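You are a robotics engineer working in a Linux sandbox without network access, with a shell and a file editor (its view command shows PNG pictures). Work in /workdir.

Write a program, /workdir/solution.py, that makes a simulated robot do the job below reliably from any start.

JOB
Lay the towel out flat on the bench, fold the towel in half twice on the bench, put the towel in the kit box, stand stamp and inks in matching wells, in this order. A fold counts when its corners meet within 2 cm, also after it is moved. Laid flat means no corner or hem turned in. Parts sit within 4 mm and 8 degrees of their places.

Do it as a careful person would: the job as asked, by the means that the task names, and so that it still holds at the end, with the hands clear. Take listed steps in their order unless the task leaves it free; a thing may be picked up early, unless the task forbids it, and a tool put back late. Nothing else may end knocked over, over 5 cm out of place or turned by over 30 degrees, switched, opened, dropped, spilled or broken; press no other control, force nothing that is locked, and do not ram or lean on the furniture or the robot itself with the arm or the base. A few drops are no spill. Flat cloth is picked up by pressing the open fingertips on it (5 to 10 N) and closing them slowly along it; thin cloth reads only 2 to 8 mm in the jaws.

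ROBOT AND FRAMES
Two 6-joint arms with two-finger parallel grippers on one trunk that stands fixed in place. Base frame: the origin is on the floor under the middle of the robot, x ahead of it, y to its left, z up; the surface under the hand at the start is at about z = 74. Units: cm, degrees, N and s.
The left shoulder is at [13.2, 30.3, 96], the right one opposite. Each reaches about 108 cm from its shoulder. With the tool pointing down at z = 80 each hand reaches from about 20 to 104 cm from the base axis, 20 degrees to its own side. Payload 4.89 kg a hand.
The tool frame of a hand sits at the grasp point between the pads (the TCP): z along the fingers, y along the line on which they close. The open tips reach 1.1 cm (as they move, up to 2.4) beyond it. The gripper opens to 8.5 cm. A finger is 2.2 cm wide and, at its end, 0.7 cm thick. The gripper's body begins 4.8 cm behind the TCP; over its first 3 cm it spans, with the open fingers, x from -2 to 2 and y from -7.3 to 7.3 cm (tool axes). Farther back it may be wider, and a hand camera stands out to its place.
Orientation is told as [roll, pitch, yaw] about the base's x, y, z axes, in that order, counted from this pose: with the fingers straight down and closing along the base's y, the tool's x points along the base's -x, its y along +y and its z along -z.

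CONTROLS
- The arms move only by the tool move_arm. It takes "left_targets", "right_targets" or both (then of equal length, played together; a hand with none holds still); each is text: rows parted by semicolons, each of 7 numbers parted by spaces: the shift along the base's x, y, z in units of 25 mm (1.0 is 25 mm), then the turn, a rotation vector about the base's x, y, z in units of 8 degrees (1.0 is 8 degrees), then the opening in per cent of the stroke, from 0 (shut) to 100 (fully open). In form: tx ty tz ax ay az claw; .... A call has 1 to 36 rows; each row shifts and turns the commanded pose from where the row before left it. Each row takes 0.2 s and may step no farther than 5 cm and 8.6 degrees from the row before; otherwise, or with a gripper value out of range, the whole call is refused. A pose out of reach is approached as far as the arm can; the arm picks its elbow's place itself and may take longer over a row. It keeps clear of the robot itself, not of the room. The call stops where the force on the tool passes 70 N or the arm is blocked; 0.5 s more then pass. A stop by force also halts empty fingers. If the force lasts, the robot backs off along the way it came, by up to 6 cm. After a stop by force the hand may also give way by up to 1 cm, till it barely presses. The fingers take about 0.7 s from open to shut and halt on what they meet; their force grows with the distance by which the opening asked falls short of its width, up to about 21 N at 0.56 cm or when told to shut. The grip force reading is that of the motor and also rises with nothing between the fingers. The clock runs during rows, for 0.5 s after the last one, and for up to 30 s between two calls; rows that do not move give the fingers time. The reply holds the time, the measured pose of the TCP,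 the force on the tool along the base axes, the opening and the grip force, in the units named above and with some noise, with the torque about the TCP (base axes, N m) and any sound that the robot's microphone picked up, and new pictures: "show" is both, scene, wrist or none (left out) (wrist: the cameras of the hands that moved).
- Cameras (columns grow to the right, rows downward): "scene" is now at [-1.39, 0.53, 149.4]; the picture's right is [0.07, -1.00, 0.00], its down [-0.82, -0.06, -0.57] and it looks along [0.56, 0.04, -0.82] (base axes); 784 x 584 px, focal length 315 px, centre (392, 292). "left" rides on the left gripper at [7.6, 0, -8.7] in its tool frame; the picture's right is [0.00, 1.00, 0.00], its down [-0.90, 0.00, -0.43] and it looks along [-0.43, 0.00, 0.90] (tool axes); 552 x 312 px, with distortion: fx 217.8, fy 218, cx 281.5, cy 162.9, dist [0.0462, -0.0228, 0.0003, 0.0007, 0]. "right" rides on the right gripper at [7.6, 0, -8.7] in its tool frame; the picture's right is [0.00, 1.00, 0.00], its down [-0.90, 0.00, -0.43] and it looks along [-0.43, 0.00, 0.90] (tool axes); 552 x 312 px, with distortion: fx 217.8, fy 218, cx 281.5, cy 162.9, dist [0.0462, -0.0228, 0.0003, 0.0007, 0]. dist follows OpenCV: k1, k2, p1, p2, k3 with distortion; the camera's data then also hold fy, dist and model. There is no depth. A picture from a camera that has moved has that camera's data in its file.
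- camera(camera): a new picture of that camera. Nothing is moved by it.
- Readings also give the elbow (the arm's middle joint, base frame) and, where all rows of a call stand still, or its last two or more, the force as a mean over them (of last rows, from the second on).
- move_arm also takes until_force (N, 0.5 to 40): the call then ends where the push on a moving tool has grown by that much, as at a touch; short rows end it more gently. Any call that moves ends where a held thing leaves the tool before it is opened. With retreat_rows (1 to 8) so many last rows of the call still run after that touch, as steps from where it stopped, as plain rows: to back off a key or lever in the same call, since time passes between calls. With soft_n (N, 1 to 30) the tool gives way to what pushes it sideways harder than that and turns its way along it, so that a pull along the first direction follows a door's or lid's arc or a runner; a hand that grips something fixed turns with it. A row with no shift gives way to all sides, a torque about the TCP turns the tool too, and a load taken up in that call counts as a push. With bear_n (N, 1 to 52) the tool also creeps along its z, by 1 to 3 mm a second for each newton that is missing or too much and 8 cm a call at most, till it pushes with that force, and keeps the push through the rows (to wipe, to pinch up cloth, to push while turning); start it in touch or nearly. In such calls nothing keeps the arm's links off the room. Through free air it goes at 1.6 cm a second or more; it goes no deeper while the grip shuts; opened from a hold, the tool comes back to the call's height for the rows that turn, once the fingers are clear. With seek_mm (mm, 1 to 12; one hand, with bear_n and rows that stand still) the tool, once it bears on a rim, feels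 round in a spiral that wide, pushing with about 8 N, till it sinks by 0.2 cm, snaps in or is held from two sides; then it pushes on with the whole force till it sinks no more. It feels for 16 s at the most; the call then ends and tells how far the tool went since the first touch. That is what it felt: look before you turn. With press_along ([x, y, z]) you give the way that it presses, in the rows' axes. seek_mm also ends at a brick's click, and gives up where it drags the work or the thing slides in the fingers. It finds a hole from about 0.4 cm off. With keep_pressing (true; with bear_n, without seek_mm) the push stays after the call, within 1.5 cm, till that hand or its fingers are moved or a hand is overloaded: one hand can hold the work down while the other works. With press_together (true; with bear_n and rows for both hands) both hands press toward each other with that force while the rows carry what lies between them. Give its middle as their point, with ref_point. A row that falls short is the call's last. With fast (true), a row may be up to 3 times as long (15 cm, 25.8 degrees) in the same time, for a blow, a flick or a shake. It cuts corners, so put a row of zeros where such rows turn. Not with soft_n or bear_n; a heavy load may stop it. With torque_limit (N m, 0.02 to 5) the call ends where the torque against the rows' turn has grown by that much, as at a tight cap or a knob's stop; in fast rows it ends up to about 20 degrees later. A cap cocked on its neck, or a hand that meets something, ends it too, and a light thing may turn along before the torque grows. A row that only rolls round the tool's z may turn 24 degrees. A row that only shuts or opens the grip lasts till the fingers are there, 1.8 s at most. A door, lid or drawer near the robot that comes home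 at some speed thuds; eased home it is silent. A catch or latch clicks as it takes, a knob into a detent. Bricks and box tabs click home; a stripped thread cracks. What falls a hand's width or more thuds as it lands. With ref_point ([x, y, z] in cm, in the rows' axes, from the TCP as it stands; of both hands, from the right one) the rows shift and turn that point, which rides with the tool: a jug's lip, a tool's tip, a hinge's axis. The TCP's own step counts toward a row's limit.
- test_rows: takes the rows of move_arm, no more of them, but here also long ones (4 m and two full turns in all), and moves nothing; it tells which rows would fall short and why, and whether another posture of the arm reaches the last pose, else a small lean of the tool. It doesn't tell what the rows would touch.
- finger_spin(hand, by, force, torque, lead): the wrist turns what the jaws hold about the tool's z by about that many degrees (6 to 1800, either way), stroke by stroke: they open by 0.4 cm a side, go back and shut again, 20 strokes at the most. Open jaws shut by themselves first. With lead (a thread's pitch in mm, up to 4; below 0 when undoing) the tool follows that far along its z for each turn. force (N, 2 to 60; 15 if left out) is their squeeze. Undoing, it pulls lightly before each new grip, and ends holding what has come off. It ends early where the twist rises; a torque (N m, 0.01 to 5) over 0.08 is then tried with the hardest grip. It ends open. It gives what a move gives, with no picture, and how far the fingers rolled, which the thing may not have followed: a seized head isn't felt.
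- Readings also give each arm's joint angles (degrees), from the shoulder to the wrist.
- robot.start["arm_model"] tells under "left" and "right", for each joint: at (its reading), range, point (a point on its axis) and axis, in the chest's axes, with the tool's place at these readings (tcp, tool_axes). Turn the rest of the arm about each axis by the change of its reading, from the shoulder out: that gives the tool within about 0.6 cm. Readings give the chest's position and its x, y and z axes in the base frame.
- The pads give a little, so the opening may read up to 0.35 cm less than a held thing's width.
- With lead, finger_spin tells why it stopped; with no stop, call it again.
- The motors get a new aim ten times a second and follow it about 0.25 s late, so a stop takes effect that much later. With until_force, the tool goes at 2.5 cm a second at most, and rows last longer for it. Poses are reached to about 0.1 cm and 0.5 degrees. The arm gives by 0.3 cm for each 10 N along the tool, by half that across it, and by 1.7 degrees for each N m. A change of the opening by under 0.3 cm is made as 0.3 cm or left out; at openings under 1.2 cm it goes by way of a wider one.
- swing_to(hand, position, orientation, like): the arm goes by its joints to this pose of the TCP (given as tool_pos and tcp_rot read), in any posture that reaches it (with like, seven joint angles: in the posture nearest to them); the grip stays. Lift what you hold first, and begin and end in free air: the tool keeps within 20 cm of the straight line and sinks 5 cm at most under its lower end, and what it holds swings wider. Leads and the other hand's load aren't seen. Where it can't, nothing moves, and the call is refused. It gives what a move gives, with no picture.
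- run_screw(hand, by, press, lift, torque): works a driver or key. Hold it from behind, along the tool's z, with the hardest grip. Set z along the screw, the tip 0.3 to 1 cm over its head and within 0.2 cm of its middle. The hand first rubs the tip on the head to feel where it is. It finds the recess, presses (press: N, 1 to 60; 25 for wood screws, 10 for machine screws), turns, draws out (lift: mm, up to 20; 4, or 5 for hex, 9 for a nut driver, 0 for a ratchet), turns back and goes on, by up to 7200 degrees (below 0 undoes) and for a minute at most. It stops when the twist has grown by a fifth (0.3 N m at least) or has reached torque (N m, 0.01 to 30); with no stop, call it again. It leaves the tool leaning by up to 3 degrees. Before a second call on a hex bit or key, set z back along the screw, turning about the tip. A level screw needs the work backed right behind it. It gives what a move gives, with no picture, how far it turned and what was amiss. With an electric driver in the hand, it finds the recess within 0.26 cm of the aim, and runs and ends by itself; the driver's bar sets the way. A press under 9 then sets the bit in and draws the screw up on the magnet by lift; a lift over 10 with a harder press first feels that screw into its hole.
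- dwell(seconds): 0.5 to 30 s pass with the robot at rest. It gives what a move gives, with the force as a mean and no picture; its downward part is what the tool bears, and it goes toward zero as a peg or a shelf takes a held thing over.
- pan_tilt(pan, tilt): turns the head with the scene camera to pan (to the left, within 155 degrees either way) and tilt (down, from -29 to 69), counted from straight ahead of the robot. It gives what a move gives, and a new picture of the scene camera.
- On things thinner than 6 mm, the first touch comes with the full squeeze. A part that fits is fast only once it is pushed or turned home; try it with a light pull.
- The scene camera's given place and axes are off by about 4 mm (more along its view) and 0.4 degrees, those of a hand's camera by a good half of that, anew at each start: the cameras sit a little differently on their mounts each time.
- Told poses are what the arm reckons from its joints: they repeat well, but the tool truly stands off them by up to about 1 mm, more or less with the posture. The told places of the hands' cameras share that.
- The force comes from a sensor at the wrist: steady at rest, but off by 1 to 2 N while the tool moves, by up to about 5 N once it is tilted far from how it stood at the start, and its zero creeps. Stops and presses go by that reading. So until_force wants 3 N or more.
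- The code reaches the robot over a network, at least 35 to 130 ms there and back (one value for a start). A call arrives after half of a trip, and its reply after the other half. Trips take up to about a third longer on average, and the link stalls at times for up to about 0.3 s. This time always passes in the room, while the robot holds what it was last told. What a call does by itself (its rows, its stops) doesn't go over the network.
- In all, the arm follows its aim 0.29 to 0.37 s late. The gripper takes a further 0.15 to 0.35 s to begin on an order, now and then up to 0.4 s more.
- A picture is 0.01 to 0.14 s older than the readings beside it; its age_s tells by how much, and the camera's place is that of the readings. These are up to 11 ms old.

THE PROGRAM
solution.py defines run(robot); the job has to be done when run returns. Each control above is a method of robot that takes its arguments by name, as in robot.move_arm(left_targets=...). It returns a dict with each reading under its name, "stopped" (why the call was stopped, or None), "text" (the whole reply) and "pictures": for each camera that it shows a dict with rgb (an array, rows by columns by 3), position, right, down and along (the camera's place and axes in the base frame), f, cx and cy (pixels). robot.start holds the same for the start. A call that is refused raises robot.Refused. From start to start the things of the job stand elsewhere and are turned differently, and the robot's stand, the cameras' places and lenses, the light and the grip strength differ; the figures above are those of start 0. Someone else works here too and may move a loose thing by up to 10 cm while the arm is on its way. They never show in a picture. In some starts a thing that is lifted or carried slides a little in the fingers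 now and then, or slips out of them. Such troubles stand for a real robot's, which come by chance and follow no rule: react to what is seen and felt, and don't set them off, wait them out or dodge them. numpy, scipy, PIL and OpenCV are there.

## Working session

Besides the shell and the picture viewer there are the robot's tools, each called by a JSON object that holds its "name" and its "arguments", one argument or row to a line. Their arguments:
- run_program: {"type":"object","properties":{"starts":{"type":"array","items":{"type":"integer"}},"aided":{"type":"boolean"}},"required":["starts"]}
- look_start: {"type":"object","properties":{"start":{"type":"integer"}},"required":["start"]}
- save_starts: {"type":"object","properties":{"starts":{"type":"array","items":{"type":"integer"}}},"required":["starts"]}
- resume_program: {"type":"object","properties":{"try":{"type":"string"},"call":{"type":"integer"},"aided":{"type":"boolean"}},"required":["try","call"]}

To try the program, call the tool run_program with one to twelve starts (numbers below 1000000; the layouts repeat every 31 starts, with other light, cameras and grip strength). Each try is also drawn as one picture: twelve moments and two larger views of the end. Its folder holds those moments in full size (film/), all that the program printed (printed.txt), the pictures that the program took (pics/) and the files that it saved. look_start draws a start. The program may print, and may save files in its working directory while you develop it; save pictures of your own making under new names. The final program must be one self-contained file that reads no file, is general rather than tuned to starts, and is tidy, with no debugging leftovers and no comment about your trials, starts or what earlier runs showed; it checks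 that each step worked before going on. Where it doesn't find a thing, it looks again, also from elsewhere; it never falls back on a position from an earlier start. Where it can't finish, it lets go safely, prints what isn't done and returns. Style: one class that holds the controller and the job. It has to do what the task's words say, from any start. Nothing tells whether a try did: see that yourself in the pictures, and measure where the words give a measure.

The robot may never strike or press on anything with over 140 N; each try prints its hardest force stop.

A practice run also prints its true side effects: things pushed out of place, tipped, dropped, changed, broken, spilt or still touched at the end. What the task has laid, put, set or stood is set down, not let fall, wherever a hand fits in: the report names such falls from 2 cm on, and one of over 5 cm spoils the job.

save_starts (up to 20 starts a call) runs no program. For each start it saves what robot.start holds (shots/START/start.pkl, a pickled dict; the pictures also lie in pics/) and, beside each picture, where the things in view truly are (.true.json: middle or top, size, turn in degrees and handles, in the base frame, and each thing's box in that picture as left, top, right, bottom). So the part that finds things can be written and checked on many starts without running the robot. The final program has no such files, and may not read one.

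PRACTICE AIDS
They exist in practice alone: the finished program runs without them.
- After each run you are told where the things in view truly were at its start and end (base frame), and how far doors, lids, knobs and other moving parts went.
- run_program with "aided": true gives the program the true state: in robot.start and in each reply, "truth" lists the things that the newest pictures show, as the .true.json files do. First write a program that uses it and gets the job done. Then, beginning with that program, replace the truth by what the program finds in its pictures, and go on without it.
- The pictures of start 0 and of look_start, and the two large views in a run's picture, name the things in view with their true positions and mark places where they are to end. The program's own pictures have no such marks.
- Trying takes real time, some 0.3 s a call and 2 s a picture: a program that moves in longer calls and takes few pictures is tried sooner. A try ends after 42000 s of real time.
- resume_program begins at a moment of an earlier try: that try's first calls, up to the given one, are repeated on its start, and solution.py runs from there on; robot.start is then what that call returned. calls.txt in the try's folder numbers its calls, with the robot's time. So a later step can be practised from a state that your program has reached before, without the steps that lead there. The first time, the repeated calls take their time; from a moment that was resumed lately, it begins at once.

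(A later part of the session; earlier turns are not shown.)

```bash
cd /workdir && ls && ls src dev && wc -l src/* && cat src/00_head.py src/10_arm.py
```

```text
__pycache__
dev
pics
runs
shots
solution.py
src
start0
tmp
dev:
base.py
build.sh
core.py
e1.py
e2.py
e3.py
e4.py
e5.py
harness.py
m1.py
m2.py
m3.py
mont.py
pl.sh
t1.py
t2.py
t3.py
t4.py
vis.py
w1.py
w2.py
w3.py
w4.py

src:
00_head.py
10_arm.py
20_see.py
30_survey.py
40_towel_see.py
50_towel_hold.py
70_parts.py
  103 src/00_head.py
  223 src/10_arm.py
  162 src/20_see.py
  191 src/30_survey.py
  135 src/40_towel_see.py
  251 src/50_towel_hold.py
  190 src/70_parts.py
 1255 total
"""Lay a towel flat, fold it twice, put it in the kit box, then seat the stamp and the inks.

Units are cm, degrees and N, in the base frame.  A hand's pose is six numbers: the point where
its shut fingertips meet, its yaw, and its lean (a level vector toward which the fingers point,
as long as the angle by which they leave the vertical).
"""
from itertools import combinations, permutations
from types import SimpleNamespace

import cv2
import numpy as np
from scipy import ndimage
from scipy.optimize import least_squares
from scipy.spatial.transform import Rotation

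HANDS = ("left", "right")
SIDE = {"left": 1.0, "right": -1.0}
OTHER = {"left": "right", "right": "left"}

BENCH_Z = 74.0
STROKE = 8.5                    # widest opening of the jaws
TIP = 2.4                       # from the TCP to the shut fingertips
WRIST_RANGE = 168.0
ROOM = (15.0, 135.0, -105.0, 115.0)     # x and y bounds of the bench map
WOOD = np.array([1.17, 1.0, 0.815])     # the bench's colour in a balanced picture
WOOD_WARMTH = 0.35

TOWEL_LONG, TOWEL_SHORT = 47.3, 35.4
TOWEL_DIAGONAL = float(np.hypot(TOWEL_LONG, TOWEL_SHORT))
OUTLINE_STEP = 0.2
BITE = 2.9                      # how much of a corner a pinch takes in
CHECK, STRIPE = 5.91, 1.0       # pitch and width of the towel's woven stripes

WELL_PITCH, STAMP_PITCH = 5.4, 5.8
WELL_Z = BENCH_Z + 2.3          # top of the insert that holds the wells
RING_RADIUS = 2.47
CAP_RADIUS = 1.8
POT_HEIGHT = 4.9
STAMP_SIDE, BLOCK_HEIGHT, STAMP_HEIGHT = 3.8, 2.7, 6.3
KNOB_RADIUS = 1.28
TRAY_Z = BENCH_Z + 0.5          # floor of the tray, and of the box
BOX_HALF, BOX_DEPTH = 14.5, 3.1
INKS = ("red", "yellow", "green", "blue")
PART_HEIGHT = {"stamp": STAMP_HEIGHT, **dict.fromkeys(INKS, POT_HEIGHT)}
GRIP_HEIGHT = {"stamp": BLOCK_HEIGHT, **dict.fromkeys(INKS, 2.4)}    # fingertips above a part's foot


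class KitJob:
    """Controls the two arms and carries out the job."""

    def __init__(self, robot):
        self.robot = robot
        self.state = dict(robot.start)
        self.opening = {hand: self.state[hand + "_grip_width"] for hand in HANDS}
        self.arms = {hand: self.measure_arm(robot.start["arm_model"][hand]) for hand in HANDS}
        self.mount_error = {"left": np.zeros(3), "right": np.zeros(3), "scene": np.zeros(3)}
        self.bench = None
        self.box = None
        self.parts = {}
        self.done = []
        self.site = None
        self.towel_near = None
        self.misses = []

    # ------------------------------------------------------------------ small geometry

    @staticmethod
    def unit(vector):
        vector = np.asarray(vector, float)
        return vector / np.maximum(np.linalg.norm(vector, axis=-1, keepdims=True), 1e-9)

    @staticmethod
    def heading(vector):
        return float(np.degrees(np.arctan2(vector[1], vector[0])))

    @staticmethod
    def toward(degrees):
        return np.array([np.cos(np.radians(degrees)), np.sin(np.radians(degrees))])

    @staticmethod
    def leftward(vector):
        return np.array([-vector[1], vector[0]])

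    @staticmethod
    def wrap(degrees, period=360.0):
        return (degrees + period / 2) % period - period / 2

    @staticmethod
    def gap(a, b):
        return float(np.linalg.norm(np.asarray(a)[:2] - np.asarray(b)[:2]))

    @staticmethod
    def at(point, z, yaw, lean=(0.0, 0.0)):
        return np.array([point[0], point[1], z, yaw, lean[0], lean[1]], float)

    @staticmethod
    def shifted(pose, by=(0.0, 0.0), z=None):
        pose = np.array(pose, float)
        pose[:2] += by
        if z is not None:
            pose[2] = z
        return pose

    # ------------------------------------------------------------------ arm model

    def measure_arm(self, model):
        """Link lengths and offsets of one arm, from the robot's own description."""
        points = np.array(model["point"]) + self.state["chest position"]
        normal = np.array(model["axis"][1])
        base, shoulder, _, elbow, wrist, _, flange = points

        def in_plane(vector):
            return np.linalg.norm(vector - normal * (vector @ normal))

        tcp = np.array(model["tcp"]) + self.state["chest position"]
        knuckle = (flange - wrist) @ model["axis"][5]
        return SimpleNamespace(
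            base=base, upper=in_plane(elbow - shoulder), fore=in_plane(wrist - elbow),
            offset=(points[5] - base) @ normal, knuckle=abs(knuckle),
            hand=abs((tcp - wrist) @ model["axis"][6]) + TIP)

    @staticmethod
    def turn_of(pose):
        lean = Rotation.from_rotvec([pose[5], -pose[4], 0.0], degrees=True)
        return lean * Rotation.from_euler("z", pose[3], degrees=True)

    def fingers_of(self, pose):
        angle = np.radians(np.hypot(pose[4], pose[5]))
        return np.append(np.sin(angle) * self.unit(pose[4:6]), -np.cos(angle))

    def pose(self, hand):
        """The hand's present pose, with its yaw counted the way that the wrist can turn."""
        turn = Rotation.from_euler("xyz", self.state[hand + "_tcp_rot"], degrees=True)
        fingers = turn.apply([0.0, 0.0, -1.0])
        lean = np.degrees(np.arccos(np.clip(-fingers[2], -1, 1))) * self.unit(fingers[:2])
        tip = np.array(self.state[hand + "_tool_pos"]) + TIP * fingers
        pose = self.at(tip, tip[2], 0.0, lean)
        pose[3] = (self.turn_of(pose).inv() * turn).as_rotvec(degrees=True)[2]
        return self.unwound(hand, pose)

    def unwound(self, hand, pose):
        joints = self.posture(hand, pose)
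        about = joints.bearing + joints.twist
        return self.at(pose, pose[2], about + self.wrap(pose[3] - about), pose[4:6])

    def posture(self, hand, pose):
        """Where the arm's joints are for a pose, and how much reach it has to spare."""
        arm = self.arms[hand]
        fingers = self.fingers_of(pose)
        knuckle = pose[:3] - arm.hand * fingers
        out = (knuckle - arm.base)[:2]
        skew = np.arcsin(np.clip(arm.offset / np.linalg.norm(out), -1, 1))
        bearing = self.heading(out) - np.degrees(skew)
        ahead = np.append(self.toward(bearing), 0.0)
        normal = np.append(self.toward(bearing + 90), 0.0)
        forward = self.unit(np.cross(fingers, normal))
        corner = knuckle - arm.knuckle * forward
        wrist = corner - arm.offset * normal
        span = np.linalg.norm(wrist - arm.base)
        cosine = (arm.upper ** 2 + span ** 2 - arm.fore ** 2) / (2 * arm.upper * span)
        rise = np.arctan2(wrist[2] - arm.base[2], (wrist - arm.base) @ ahead)
        rise += np.arccos(np.clip(cosine, -1, 1))
        elbow = arm.base + arm.upper * (np.cos(rise) * ahead + [0.0, 0.0, np.sin(rise)])
        return SimpleNamespace(bearing=bearing, spare=arm.upper + arm.fore - span, elbow=elbow,
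                               wrist=wrist, corner=corner, knuckle=knuckle,
                               inboard=arm.offset * normal,
                               twist=-self.heading(self.turn_of(pose).inv().apply(forward)))

    def reachable(self, hand, pose):
        return self.posture(hand, pose).spare >= 0.7

    def leaned(self, hand, pose, way=None):
        """The pose, leaning just as far as the arm needs to reach it (outward unless told)."""
        if self.reachable(hand, pose):
            return pose
        if way is None:
            way = self.unit(pose[:2] - self.arms[hand].base[:2])
        change = np.array([0, 0, 0, 0, way[0], way[1]])
        high = max(range(10, 81, 10), key=lambda a: self.posture(hand, pose + a * change).spare)
        low = 0.0
        for _ in range(8):
            middle = (low + high) / 2
            if self.reachable(hand, pose + middle * change):
                high = middle
            else:
                low = middle
        return pose + high * change

    def body(self, hand, pose, opening):
        """Spheres (x, y, z, radius) that cover the arm and its hand."""
        joints, base = self.posture(hand, pose), self.arms[hand].base
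        turn = self.turn_of(pose)
        camera_side, closing, back = turn.apply([[-1, 0, 0], [0, 1, 0], [0, 0, 1]])
        tip, inboard = pose[:3], joints.inboard
        limbs = [(base + inboard, joints.elbow + inboard, 7.5),
                 (joints.elbow + inboard, joints.elbow, 7.5),
                 (joints.elbow, joints.wrist, 5.0),
                 (joints.wrist - 0.1 * inboard, joints.corner, 5.0),
                 (1.2 * joints.corner - 0.2 * joints.knuckle, joints.knuckle, 4.7),
                 (joints.knuckle + 2 * back, tip + 11 * back, 4.7),
                 (tip + 11.5 * back - 2.5 * camera_side, tip + 12 * back + 8 * camera_side, 3.0)]
        for sign in (-1, 1):
            root = tip + 8 * back + sign * (2.5 + 0.3 * opening) * closing
            limbs.append((tip + back + sign * opening / 2 * closing, root, 2.2))
        spheres = []
        for start, end, radius in limbs:
            count = int(np.linalg.norm(end - start) / (0.6 * radius)) + 2
            spheres += [[*centre, radius] for centre in np.linspace(start, end, count)]
        return np.array(spheres)

    def headroom(self, pose, opening):
        """How far a hand, apart from its fingertips, stays above the bench and what is on it."""
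        half = opening / 2
        outline = [(1.1, half + 1.3, 3.0), (2.0, half + 3.0, 5.0), (2.0, 6.4 + 0.22 * half, 8.5),
                   (4.3, 2.5, 11.0)]
        points = [(a * x, b * y, z) for x, y, z in outline for a in (-1, 1) for b in (-1, 1)]
        points += [(x, y, z) for x, z in ((-5.5, 10.0), (-9.8, 11.0)) for y in (-2.4, 2.4)]
        points = pose[:3] + self.turn_of(pose).apply(points)
        floor = np.where(self.depth_in_box(points) > -1, TRAY_Z + BOX_DEPTH,
                         np.where(self.clearance(points) < 1, TRAY_Z + STAMP_HEIGHT, BENCH_Z))
        return float((points[:, 2] - floor).min())

    def room_between(self, poses, opening=4.0):
        """The clear distance between the two arms at these poses."""
        left, right = (self.body(hand, poses[hand], opening) for hand in HANDS)
        distance = np.linalg.norm(left[:, None, :3] - right[None, :, :3], axis=2)
        return float((distance - left[:, None, 3] - right[None, :, 3]).min())

    # ------------------------------------------------------------------ motion

    def call(self, control, **arguments):
        reply = getattr(self.robot, control)(**arguments)
        self.state.update(reply)
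        return reply

    def send(self, rows, **options):
        targets = {hand + "_targets": "; ".join(" ".join(f"{value:.4f}" for value in row)
                                                for row in own) for hand, own in rows.items()}
        return self.call("move_arm", **targets, **options)

    def rows_along(self, hand, poses):
        turns = Rotation.concatenate([self.turn_of(pose) for pose in poses])
        tcp = poses[:, :3] - TIP * turns.apply([0.0, 0.0, -1.0])
        steps = (turns[1:] * turns[:-1].inv()).as_rotvec(degrees=True)
        claw = np.full(len(steps), np.clip(100 * self.opening[hand] / STROKE, 0, 100))
        return np.column_stack([np.diff(tcp, axis=0) / 2.5, steps / 8, claw])

    def timed(self, paths, step, ease):
        """Turn waypoints into one pose a row, in step for both hands and smoothed over `ease`."""
        routes = {}
        for hand, waypoints in paths.items():
            stops = [self.pose(hand)]
            stops += [self.unwound(hand, self.leaned(hand, pose)) for pose in waypoints]
            legs = [np.linspace(a, b, 13)[1:] for a, b in zip(stops, stops[1:])]
            routes[hand] = np.array(stops[:1] + [self.leaned(hand, p) for p in np.vstack(legs)])
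        effort = 1e-6
        for hand, route in routes.items():
            rows = self.rows_along(hand, route)
            effort = np.maximum(effort, np.linalg.norm(rows[:, :3], axis=1) * 2.5 / step)
            effort = np.maximum(effort, np.linalg.norm(rows[:, 3:6], axis=1))
        clock = np.concatenate([[0.0], np.cumsum(effort)])
        ticks = np.linspace(0.0, clock[-1], int(np.ceil(clock[-1])) + 1)
        ticks = np.pad(ticks, ease - 1, mode="edge")
        window = np.ones(ease) / ease
        return {hand: np.column_stack([np.convolve(np.interp(ticks, clock, column), window, "valid")
                                       for column in route.T]) for hand, route in routes.items()}

    def move(self, paths, step=4.5, ease=2, opening=None, **options):
        """Lead each hand through its waypoints.  True if nothing stopped it and it got there."""
        if opening is not None:
            self.opening.update({hand: opening for hand in paths})
        routes = self.timed(paths, step, ease)
        for first in range(0, len(next(iter(routes.values()))) - 1, 35):
            rows = {}
            for hand, route in routes.items():
                part = route[first + 1:first + 36]
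                part = part + np.outer(np.linspace(1, 0, len(part) + 1)[1:],
                                       self.pose(hand) - route[first])
                rows[hand] = self.rows_along(hand, np.vstack([self.pose(hand), part, part[-1]]))
            try:
                if self.send(rows, **options)["stopped"]:
                    return False
            except self.robot.Refused:
                return False
        return all(np.linalg.norm(self.pose(hand)[:3] - route[-1, :3]) < 1.5
                   for hand, route in routes.items())

    def go(self, paths, **options):
        """A move that has to arrive."""
        if not self.move(paths, **options):
            raise RuntimeError(self.state["stopped"] or "a hand did not get to its place")

    def set_jaws(self, hands, opening):
        self.opening.update({hand: opening for hand in hands})
        self.send({hand: [[0, 0, 0, 0, 0, 0, 100 * opening / STROKE]] for hand in hands})

    def width(self, hand):
        return self.state[hand + "_grip_width"]

    def travel(self, goals, over=BENCH_Z + 12, **options):
        """Take empty hands to their goals, high enough to pass over all that is on the bench."""
        paths = {}
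        for hand, goal in goals.items():
            start = self.pose(hand)
            paths[hand] = [self.shifted(start, z=max(start[2], over)),
                           self.shifted(goal, z=max(goal[2], over)), goal]
        if len(goals) == 1:
            (hand, goal), = goals.items()
            self.make_way(hand, [self.pose(hand)] + paths[hand])
        self.go(paths, **options)

    def make_way(self, hand, waypoints):
        """Park the idle arm if it stands in the way of the working one."""
        idle = OTHER[hand]
        poses = np.vstack([np.linspace(a, b, 5) for a, b in zip(waypoints, waypoints[1:])])
        if any(self.room_between({hand: self.leaned(hand, pose), idle: self.pose(idle)}, STROKE) < 6
               for pose in poses):
            self.park(idle)

    def park(self, hand):
        start = self.pose(hand)
        home = self.at(self.arms[hand].base[:2] + [42.0, -4.0 * SIDE[hand]], BENCH_Z + 26, 0.0)
        if hand == "left":
            home[1] += 18.0
        self.go({hand: [self.shifted(start, z=max(start[2], BENCH_Z + 14)), home]})
```

```bash
cd /workdir && cat src/20_see.py src/30_survey.py
```

```text
    # ------------------------------------------------------------------ cameras

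    def picture(self, camera):
        return self.prepared(camera, self.call("camera", camera=camera)["pictures"][camera])

    def prepared(self, camera, raw):
        """A picture with its corrected camera, and a mask of the pixels that aren't robot."""
        axes = np.array([raw["right"], raw["down"], raw["along"]], float)
        picture = SimpleNamespace(
            rgb=self.balanced(raw["rgb"]), axes=axes,
            position=np.asarray(raw["position"]) + self.mount_error[camera] @ axes,
            focal=np.array([raw["f"], raw.get("fy", raw["f"])]),
            centre=np.array([raw["cx"], raw["cy"]]) - 0.5, dist=raw.get("dist", np.zeros(5)))
        picture.clear = np.ones(picture.rgb.shape[:2], np.uint8)
        ball = self.unit([point for point in np.ndindex(3, 3, 3) if point != (1, 1, 1)]
                         - np.ones(3))
        for hand in HANDS:
            if hand == camera:
                solids = self.own_fingers(hand)
            else:
                solids = [sphere[:3] + 1.25 * sphere[3] * ball
                          for sphere in self.body(hand, self.pose(hand), self.width(hand))]
            for solid in solids:
                pixels = self.project(picture, solid)
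                pixels = pixels[np.isfinite(pixels).all(axis=1)].astype(np.int32)
                if len(pixels) > 2:
                    cv2.fillConvexPoly(picture.clear, cv2.convexHull(pixels), 0)
        return picture

    def balanced(self, rgb):
        """The picture with its colour cast taken out, so that wood always looks alike."""
        rgb = np.array(rgb, np.float32)
        red, green, blue = np.moveaxis(rgb, -1, 0)
        unclipped = green * np.minimum((green + 4) / (blue + 4), 1.2)
        red += np.clip((red - 240) / 12, 0, 1) * np.maximum(unclipped - red, 0)
        some = rgb[::3, ::3].reshape(-1, 3)
        warmth = self.warmth(some)
        wood = some[(warmth > 0.16) & (warmth < 0.62) & (some[:, 1] > 70)]
        if len(wood) < 600:
            return rgb
        return rgb * np.float32(WOOD / np.median(wood / wood[:, 1:2], axis=0))

    def own_fingers(self, hand):
        """Corner points of convex solids that cover a hand's fingers, for its own camera."""
        pose, half = self.pose(hand), self.width(hand) / 2
        short = 1.3 * (2 * half / STROKE) ** 2.5
        pad = [(half - 0.25, short - 0.25), (half + 1.2, short - 0.25),
               (half - 0.25, short + 4), (half + 2.0, short + 4)]
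        link = [(half - 0.8, short + 3.5), (half + 4.2, short + 3.2), (half + 4.2, 9), (-0.1, 9)]
        return [pose[:3] + self.turn_of(pose).apply([(x, sign * y, z) for y, z in outline
                                                     for x in (-depth, depth)])
                for sign in (-1, 1) for outline, depth in ((pad, 1.3), (link, 2.1))]

    @staticmethod
    def project(picture, points):
        """Pixels of base-frame points; NaN for those far outside the view."""
        local = (np.asarray(points, float) - picture.position) @ picture.axes.T
        depth = np.where(local[..., 2] > 0.5, local[..., 2], np.nan)
        x, y = local[..., 0] / depth, local[..., 1] / depth
        k1, k2, p1, p2, k3 = picture.dist
        r = np.minimum(x * x + y * y, 2.6)
        gain = 1 + r * (k1 + r * (k2 + r * k3))
        bent = np.stack([x * gain + 2 * p1 * x * y + p2 * (r + 2 * x * x),
                         y * gain + 2 * p2 * x * y + p1 * (r + 2 * y * y)], axis=-1)
        return picture.centre + picture.focal * np.clip(bent, -30, 30)

    def sample(self, picture, points):
        """The colours that a picture shows at a 2-D array of points, and which it really sees."""
        pixels = np.nan_to_num(self.project(picture, points), nan=-9.0).astype(np.float32)
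        rgb = cv2.remap(picture.rgb, pixels, None, cv2.INTER_LINEAR, borderMode=cv2.BORDER_REPLICATE)
        return rgb, cv2.remap(picture.clear, pixels, None, cv2.INTER_NEAREST) > 0

    @staticmethod
    def grid(bounds, cell, z):
        """A level raster of points: rows run along x and columns along y."""
        x, y = np.mgrid[bounds[0]:bounds[1]:cell, bounds[2]:bounds[3]:cell]
        return SimpleNamespace(origin=np.array([bounds[0], bounds[2]]), cell=cell,
                               points=np.dstack([x, y, np.full_like(x, z)]))

    def grid_around(self, point, half, cell, z):
        return self.grid((point[0] - half, point[0] + half, point[1] - half, point[1] + half),
                         cell, z)

    @staticmethod
    def read(grid, layer, points):
        """Values of a raster at base-frame points."""
        index = (np.asarray(points)[..., :2] - grid.origin) / grid.cell
        values = ndimage.map_coordinates(layer, index.reshape(-1, 2).T, order=1, mode="nearest")
        return values.reshape(index.shape[:-1])

    @staticmethod
    def warmth(rgb):
        """Red over blue, in logs: high on wood, near zero on the towel, below it on stripes."""
        return np.log((rgb[..., 0] + 4.0) / (rgb[..., 2] + 4.0))

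    @staticmethod
    def ink_strength(rgb, ink):
        """How strongly each pixel shows an ink's colour; above zero counts as that colour."""
        red, green, blue = np.moveaxis(np.log(rgb + 12.0), -1, 0)
        return {"red": np.minimum(red - green - 0.36, 1.5 * (red - green) - (red - blue) - 0.05),
                "yellow": np.minimum(2 * green - blue - red - 0.18, red - green + 0.12),
                "green": np.minimum(green - red - 0.09, 3 * (green - blue) - 0.15),
                "blue": np.minimum(blue - red - 0.25, 3 * (blue - green) - 0.3)}[ink]

    @staticmethod
    def disc(radius):
        return cv2.getStructuringElement(cv2.MORPH_ELLIPSE, (2 * radius + 1, 2 * radius + 1))

    def tidied(self, mask, opened, closed=0):
        mask = cv2.morphologyEx(mask.astype(np.uint8), cv2.MORPH_CLOSE, self.disc(closed))
        return cv2.morphologyEx(mask, cv2.MORPH_OPEN, self.disc(opened)) > 0

    @staticmethod
    def largest(mask, weight=None):
        labels, count = ndimage.label(mask)
        if not count:
            return np.zeros(mask.shape, bool)
        sizes = ndimage.sum(mask if weight is None else weight, labels, range(1, count + 1))
        return labels == 1 + np.argmax(sizes)

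    def fingertip_pixels(self, picture):
        """Middle column, spacing and top row of the wide-open fingertips; None if unclear."""
        found = []
        for sign in (-1, 1):
            column, row = (picture.centre + [76 * sign, 38]).astype(int)
            patch = picture.rgb[row - 25:row + 40, column - 30:column + 30]
            shade = cv2.GaussianBlur(1.6 * patch[..., 0] - patch[..., 2], (0, 0), 0.7)
            shade = cv2.resize(shade, None, fx=4, fy=4, interpolation=cv2.INTER_CUBIC)
            dark = self.largest(self.tidied(shade < np.percentile(shade, [10, 70]).mean(), 4))
            x, y, wide, _ = cv2.boundingRect(dark.astype(np.uint8))
            found.append((column - 30.5 + (x + wide * (sign < 0)) / 4, row - 25.5 + y / 4, y))
        (u0, v0, top0), (u1, v1, top1) = found
        if abs(v0 - v1) > 1.6 or abs(u1 - u0 - 151) > 12 or min(top0, top1) < 8:
            return None
        return (u0 + u1) / 2, u1 - u0, (v0 + v1) / 2

    def calibrate(self, hand, pictures):
        """Find how a hand's camera sits on its mount from where it sees its own fingertips."""
        seen = [tips for tips in map(self.fingertip_pixels, pictures) if tips]
        if not seen:
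            return
        column, spacing, row = np.median(seen, axis=0)
        focal, centre = pictures[0].focal, pictures[0].centre
        depth = STROKE * focal[0] / spacing
        self.mount_error[hand] = np.array([(centre[0] - column) / focal[0] * depth,
                                           1.76 - (row - centre[1]) / focal[1] * (depth - 0.6),
                                           12.25 - depth])

    def viewpoint(self, hand, target, distance, yaws):
        """The most upright pose whose camera has the target in view, clear of the fingers."""
        outward = self.unit(target[:2] - self.arms[hand].base[:2])
        for lean in range(0, 75, 3):
            for yaw in yaws:
                pose = self.at(target, 0.0, yaw, lean * outward)
                sight, mount = self.turn_of(pose).apply([[0.15, 0, -0.99], [-7.6, 0, 8.7 + TIP]])
                pose[:3] = np.append(target[:2], BENCH_Z) - distance * sight - mount
                pose[2] = max(pose[2], BENCH_Z + 9)
                joints = self.posture(hand, pose)
                if joints.spare > 1.5 and abs(joints.twist) < WRIST_RANGE:
                    return pose
        return pose

    # ------------------------------------------------------------------ the bench

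    def survey(self):
        self.bench = self.map_room()
        self.towel_near = self.bench.towel
        self.find_kit(self.bench.kit)
        self.mark_obstacles()
        self.site = self.choose_site()

    def map_room(self):
        """Map the bench with all cameras, from more places until it shows the towel and the kit."""
        pictures = {camera: [self.picture(camera)] for camera in (*HANDS, "scene")}
        for ahead, spread, pan in ((60.0, 0.0, 25.0), (66.0, 12.0, -25.0), (52.0, -8.0, 50.0)):
            places = {hand: (ahead, self.robot.start[hand + "_tool_pos"][1] + 6) for hand in HANDS}
            places["left"] += np.array([0, spread])
            self.travel({hand: self.at(places[hand], BENCH_Z + 42, -70 * SIDE[hand])
                         for hand in HANDS}, opening=STROKE)
            reply = self.call("pan_tilt", pan=pan, tilt=48.0)
            pictures["scene"].append(self.prepared("scene", reply["pictures"]["scene"]))
            for hand in HANDS:
                pictures[hand].append(self.picture(hand))
                self.calibrate(hand, pictures[hand])
            bench = self.map_bench(sum(pictures.values(), []))
            if bench.towel is not None and bench.kit is not None:
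                return bench
        raise RuntimeError("the towel or the kit is nowhere to be seen")

    def map_bench(self, pictures):
        """Join pictures into a top view: the bench top, the towel, the kit and other things."""
        grid = self.grid(ROOM, 0.5, BENCH_Z)
        seen, cold, vivid, inked = (np.zeros(grid.points.shape[:2]) for _ in range(4))
        for picture in pictures:
            rgb, valid = self.sample(picture, grid.points)
            rgb = cv2.GaussianBlur(rgb, (0, 0), 0.7)
            warmth = self.warmth(rgb)
            seen += valid
            cold += valid & (warmth < WOOD_WARMTH - 0.18)
            vivid += valid & (warmth > WOOD_WARMTH + 0.35)
            inked += valid & (np.maximum(self.ink_strength(rgb, "red"),
                                         self.ink_strength(rgb, "green")) > 0)
        wooden = self.largest(self.tidied((seen > 0) & (cold <= 0.25 * seen), 7))
        inside = self.inside_edges(grid, wooden)
        heap = self.largest(self.tidied((inside > 1.5) & (cold > 0.6 * seen), 2))
        kit = (inked > 0) & (inside > 1.5)
        return SimpleNamespace(
            grid=grid, inside=inside,
            clutter=self.tidied((vivid > 0.5 * seen) & (inside > 1.5), 2),
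            towel=grid.points[heap][:, :2].mean(axis=0) if heap.sum() > 250 else None,
            kit=np.median(grid.points[kit][:, :2], axis=0) if kit.sum() > 40 else None)

    def inside_edges(self, grid, wooden):
        """For each cell, how far it lies inside the rectangle that fits the wooden top."""
        if not wooden.any():
            return np.zeros(wooden.shape)
        points = grid.points[..., :2]
        rim = points[wooden & ~ndimage.binary_erosion(wooden)]
        rim = rim[(rim[:, 0] < ROOM[1] - 2) & (rim[:, 1] > ROOM[2] + 2)]

        def crowding(angle):
            counts = [np.bincount((rim @ self.toward(angle + turn) + 300).astype(int))
                      for turn in (0, 90)]
            return sum((count ** 2).sum() for count in counts)

        angle = max(np.arange(-45, 45, 0.5), key=crowding)
        inside = np.full(wooden.shape, np.inf)
        for turn in (0, 90, 180, 270):
            way = self.toward(angle + turn)
            counts, edges = np.histogram(points[wooden] @ way, np.arange(-200.25, 200, 0.5))
            counts = ndimage.uniform_filter1d(counts.astype(float), 3)
            edge = edges[1:][counts > 0.3 * np.percentile(counts[counts > 1], 75)].max()
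            inside = np.minimum(inside, edge - points @ way)
        return inside

    def round_things(self, picture, grid, ink, radius, hollow):
        """Middles of an ink's rings (hollow) or caps that a picture shows on a level plane."""
        rgb, valid = self.sample(picture, grid.points)
        strength = cv2.GaussianBlur(self.ink_strength(rgb, ink), (0, 0), 0.08 / grid.cell)
        mask = ((strength > 0) & valid).astype(np.float32)
        reach = int((radius + 0.7) / grid.cell)
        distance = grid.cell * np.hypot(*np.mgrid[-reach:reach + 1, -reach:reach + 1])
        filled = (distance < radius - 0.1) & (distance > (radius - 0.55) * hollow - 0.01)
        around = (distance > radius + 0.25) & (distance < radius + 0.7)
        core = distance < 1.3
        kernel = filled / filled.sum() - 0.6 * around / around.sum() - hollow * core / core.sum()
        match = cv2.filter2D(mask, -1, kernel.astype(np.float32), borderType=cv2.BORDER_CONSTANT)
        match = cv2.GaussianBlur(match, (0, 0), 0.1 / grid.cell)
        best = np.unravel_index(match.argmax(), match.shape)
        return grid.points[best][:2] if match[best] > (0.45 if hollow else 0.62) else None

    def box_in(self, picture, near):
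        """The kit box, placed by its rings or the pots in them; None unless three show."""
        low, high = (self.grid_around(near, 28, 0.1, z) for z in (WELL_Z, TRAY_Z + POT_HEIGHT - 0.4))
        rings = {rank: self.round_things(picture, high, ink, CAP_RADIUS, False) if ink in self.done
                 else self.round_things(picture, low, ink, RING_RADIUS, True)
                 for rank, ink in enumerate(INKS)}
        rings = {rank: ring for rank, ring in rings.items() if ring is not None}
        if len(rings) < 3:
            return None
        slope, first = np.polyfit(list(rings), list(rings.values()), 1)
        if (abs(np.linalg.norm(slope) - WELL_PITCH) > 0.3
                or any(self.gap(first + rank * slope, ring) > 0.4 for rank, ring in rings.items())):
            return None
        along = -self.unit(slope)
        across = self.leftward(along)
        middle = first + 1.5 * slope
        wells = {ink: middle + (1.5 - rank) * WELL_PITCH * along for rank, ink in enumerate(INKS)}
        wells["stamp"] = wells["red"] + STAMP_PITCH * along
        centre = wells["yellow"] + 0.2 * along + 10.9 * across
        return SimpleNamespace(along=along, across=across, wells=wells, centre=centre,
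                               bay=centre + 3.3 * across)

    def views_over(self, near):
        """Pictures of the bench round a point, by the right hand from one place after another."""
        for aside, distance, yaw in (((0, 0), 40, 90), ((0, -10), 50, 90), ((-6, 4), 46, 45),
                                     ((6, 10), 54, 90)):
            self.travel({"right": self.viewpoint("right", near + aside, distance, [yaw])})
            yield self.picture("right")

    def find_kit(self, near):
        """Place the box and the pots; the stamp is first looked for amid the pots."""
        for picture in self.views_over(near):
            self.box = self.box or self.box_in(picture, near)
            grid = self.grid_around(near, 32, 0.1, TRAY_Z + POT_HEIGHT)
            for ink in INKS:
                cap = self.round_things(picture, grid, ink, CAP_RADIUS, False)
                if cap is not None:
                    self.parts.setdefault(ink, cap)
            if self.box and len(self.parts) == len(INKS):
                self.parts["stamp"] = np.median(list(self.parts.values()), axis=0)
                return
        raise RuntimeError("the kit box or a pot was not found")

    def find_box(self):
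        near = self.box.wells["yellow"]
        for picture in self.views_over(near):
            box = self.box_in(picture, near)
            if box:
                self.box = box
                return
        raise RuntimeError("the kit box was not found")

    def depth_in_box(self, points):
        axes = np.column_stack([self.box.along, self.box.across])
        return BOX_HALF - np.abs((points[..., :2] - self.box.centre) @ axes).max(axis=-1)

    def mark_obstacles(self):
        """Add to the map how far each cell is from the box, the tray and other things."""
        points = self.bench.grid.points[..., :2]
        taken = self.bench.clutter | (self.depth_in_box(points) > 0)
        pots = np.array(list(self.parts.values()))
        axes = np.linalg.svd(pots - pots.mean(axis=0))[2].T
        taken |= ((points @ axes > (pots @ axes).min(axis=0) - [2.8, 3.5])
                  & (points @ axes < (pots @ axes).max(axis=0) + [2.8, 3.5])).all(axis=2)
        self.bench.clear = self.bench.grid.cell * (ndimage.distance_transform_edt(~taken)
                                                   - ndimage.distance_transform_edt(taken))

    def clearance(self, points):
        return self.read(self.bench.grid, self.bench.clear, points)

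    def on_bench(self, points):
        return self.read(self.bench.grid, self.bench.inside, points)

    def choose_site(self):
        """The free part of the bench where both hands get at the spread towel best."""
        centres = self.bench.grid.points[::2, ::2, :2].reshape(-1, 2)
        centres = centres[np.minimum(self.clearance(centres), self.on_bench(centres)) > 16]
        if not len(centres):
            raise RuntimeError("there is no room to spread the towel")
        rim = np.array([(a, b) for a in np.linspace(-1, 1, 11) for b in np.linspace(-1, 1, 9)
                        if 1 in (abs(a), abs(b))]) * [TOWEL_LONG / 2, TOWEL_SHORT / 2]
        best = None
        for angle in range(-45, 46, 5):
            ahead, left = self.toward(angle), self.toward(angle + 90)
            outline = centres[:, None] + rim @ [left, ahead]
            margins = [self.clearance(outline).min(axis=1) - 1.5,
                       self.on_bench(outline).min(axis=1) - 3.5]
            for hand in HANDS:
                side = centres + SIDE[hand] * (TOWEL_LONG / 2 - 1) * left
                near, far = (side + way * (TOWEL_SHORT / 2 - 1) * ahead for way in (-1, 1))
                margins.append(self.clearance(near) - 4.0)
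                margins += [0.6 * (103.0 - np.linalg.norm(corner - self.arms[hand].base[:2], axis=1))
                            for corner in (near, far)]
            score = -np.exp(-0.6 * np.array(margins)).sum(axis=0) - 1e-4 * abs(angle)
            if best is None or score.max() > best.score:
                best = SimpleNamespace(score=score.max(), centre=centres[score.argmax()],
                                       ahead=ahead, left=left, angle=float(angle))
        return best

    def on_site(self, ahead, left):
        return self.site.centre + ahead * self.site.ahead + left * self.site.left
```

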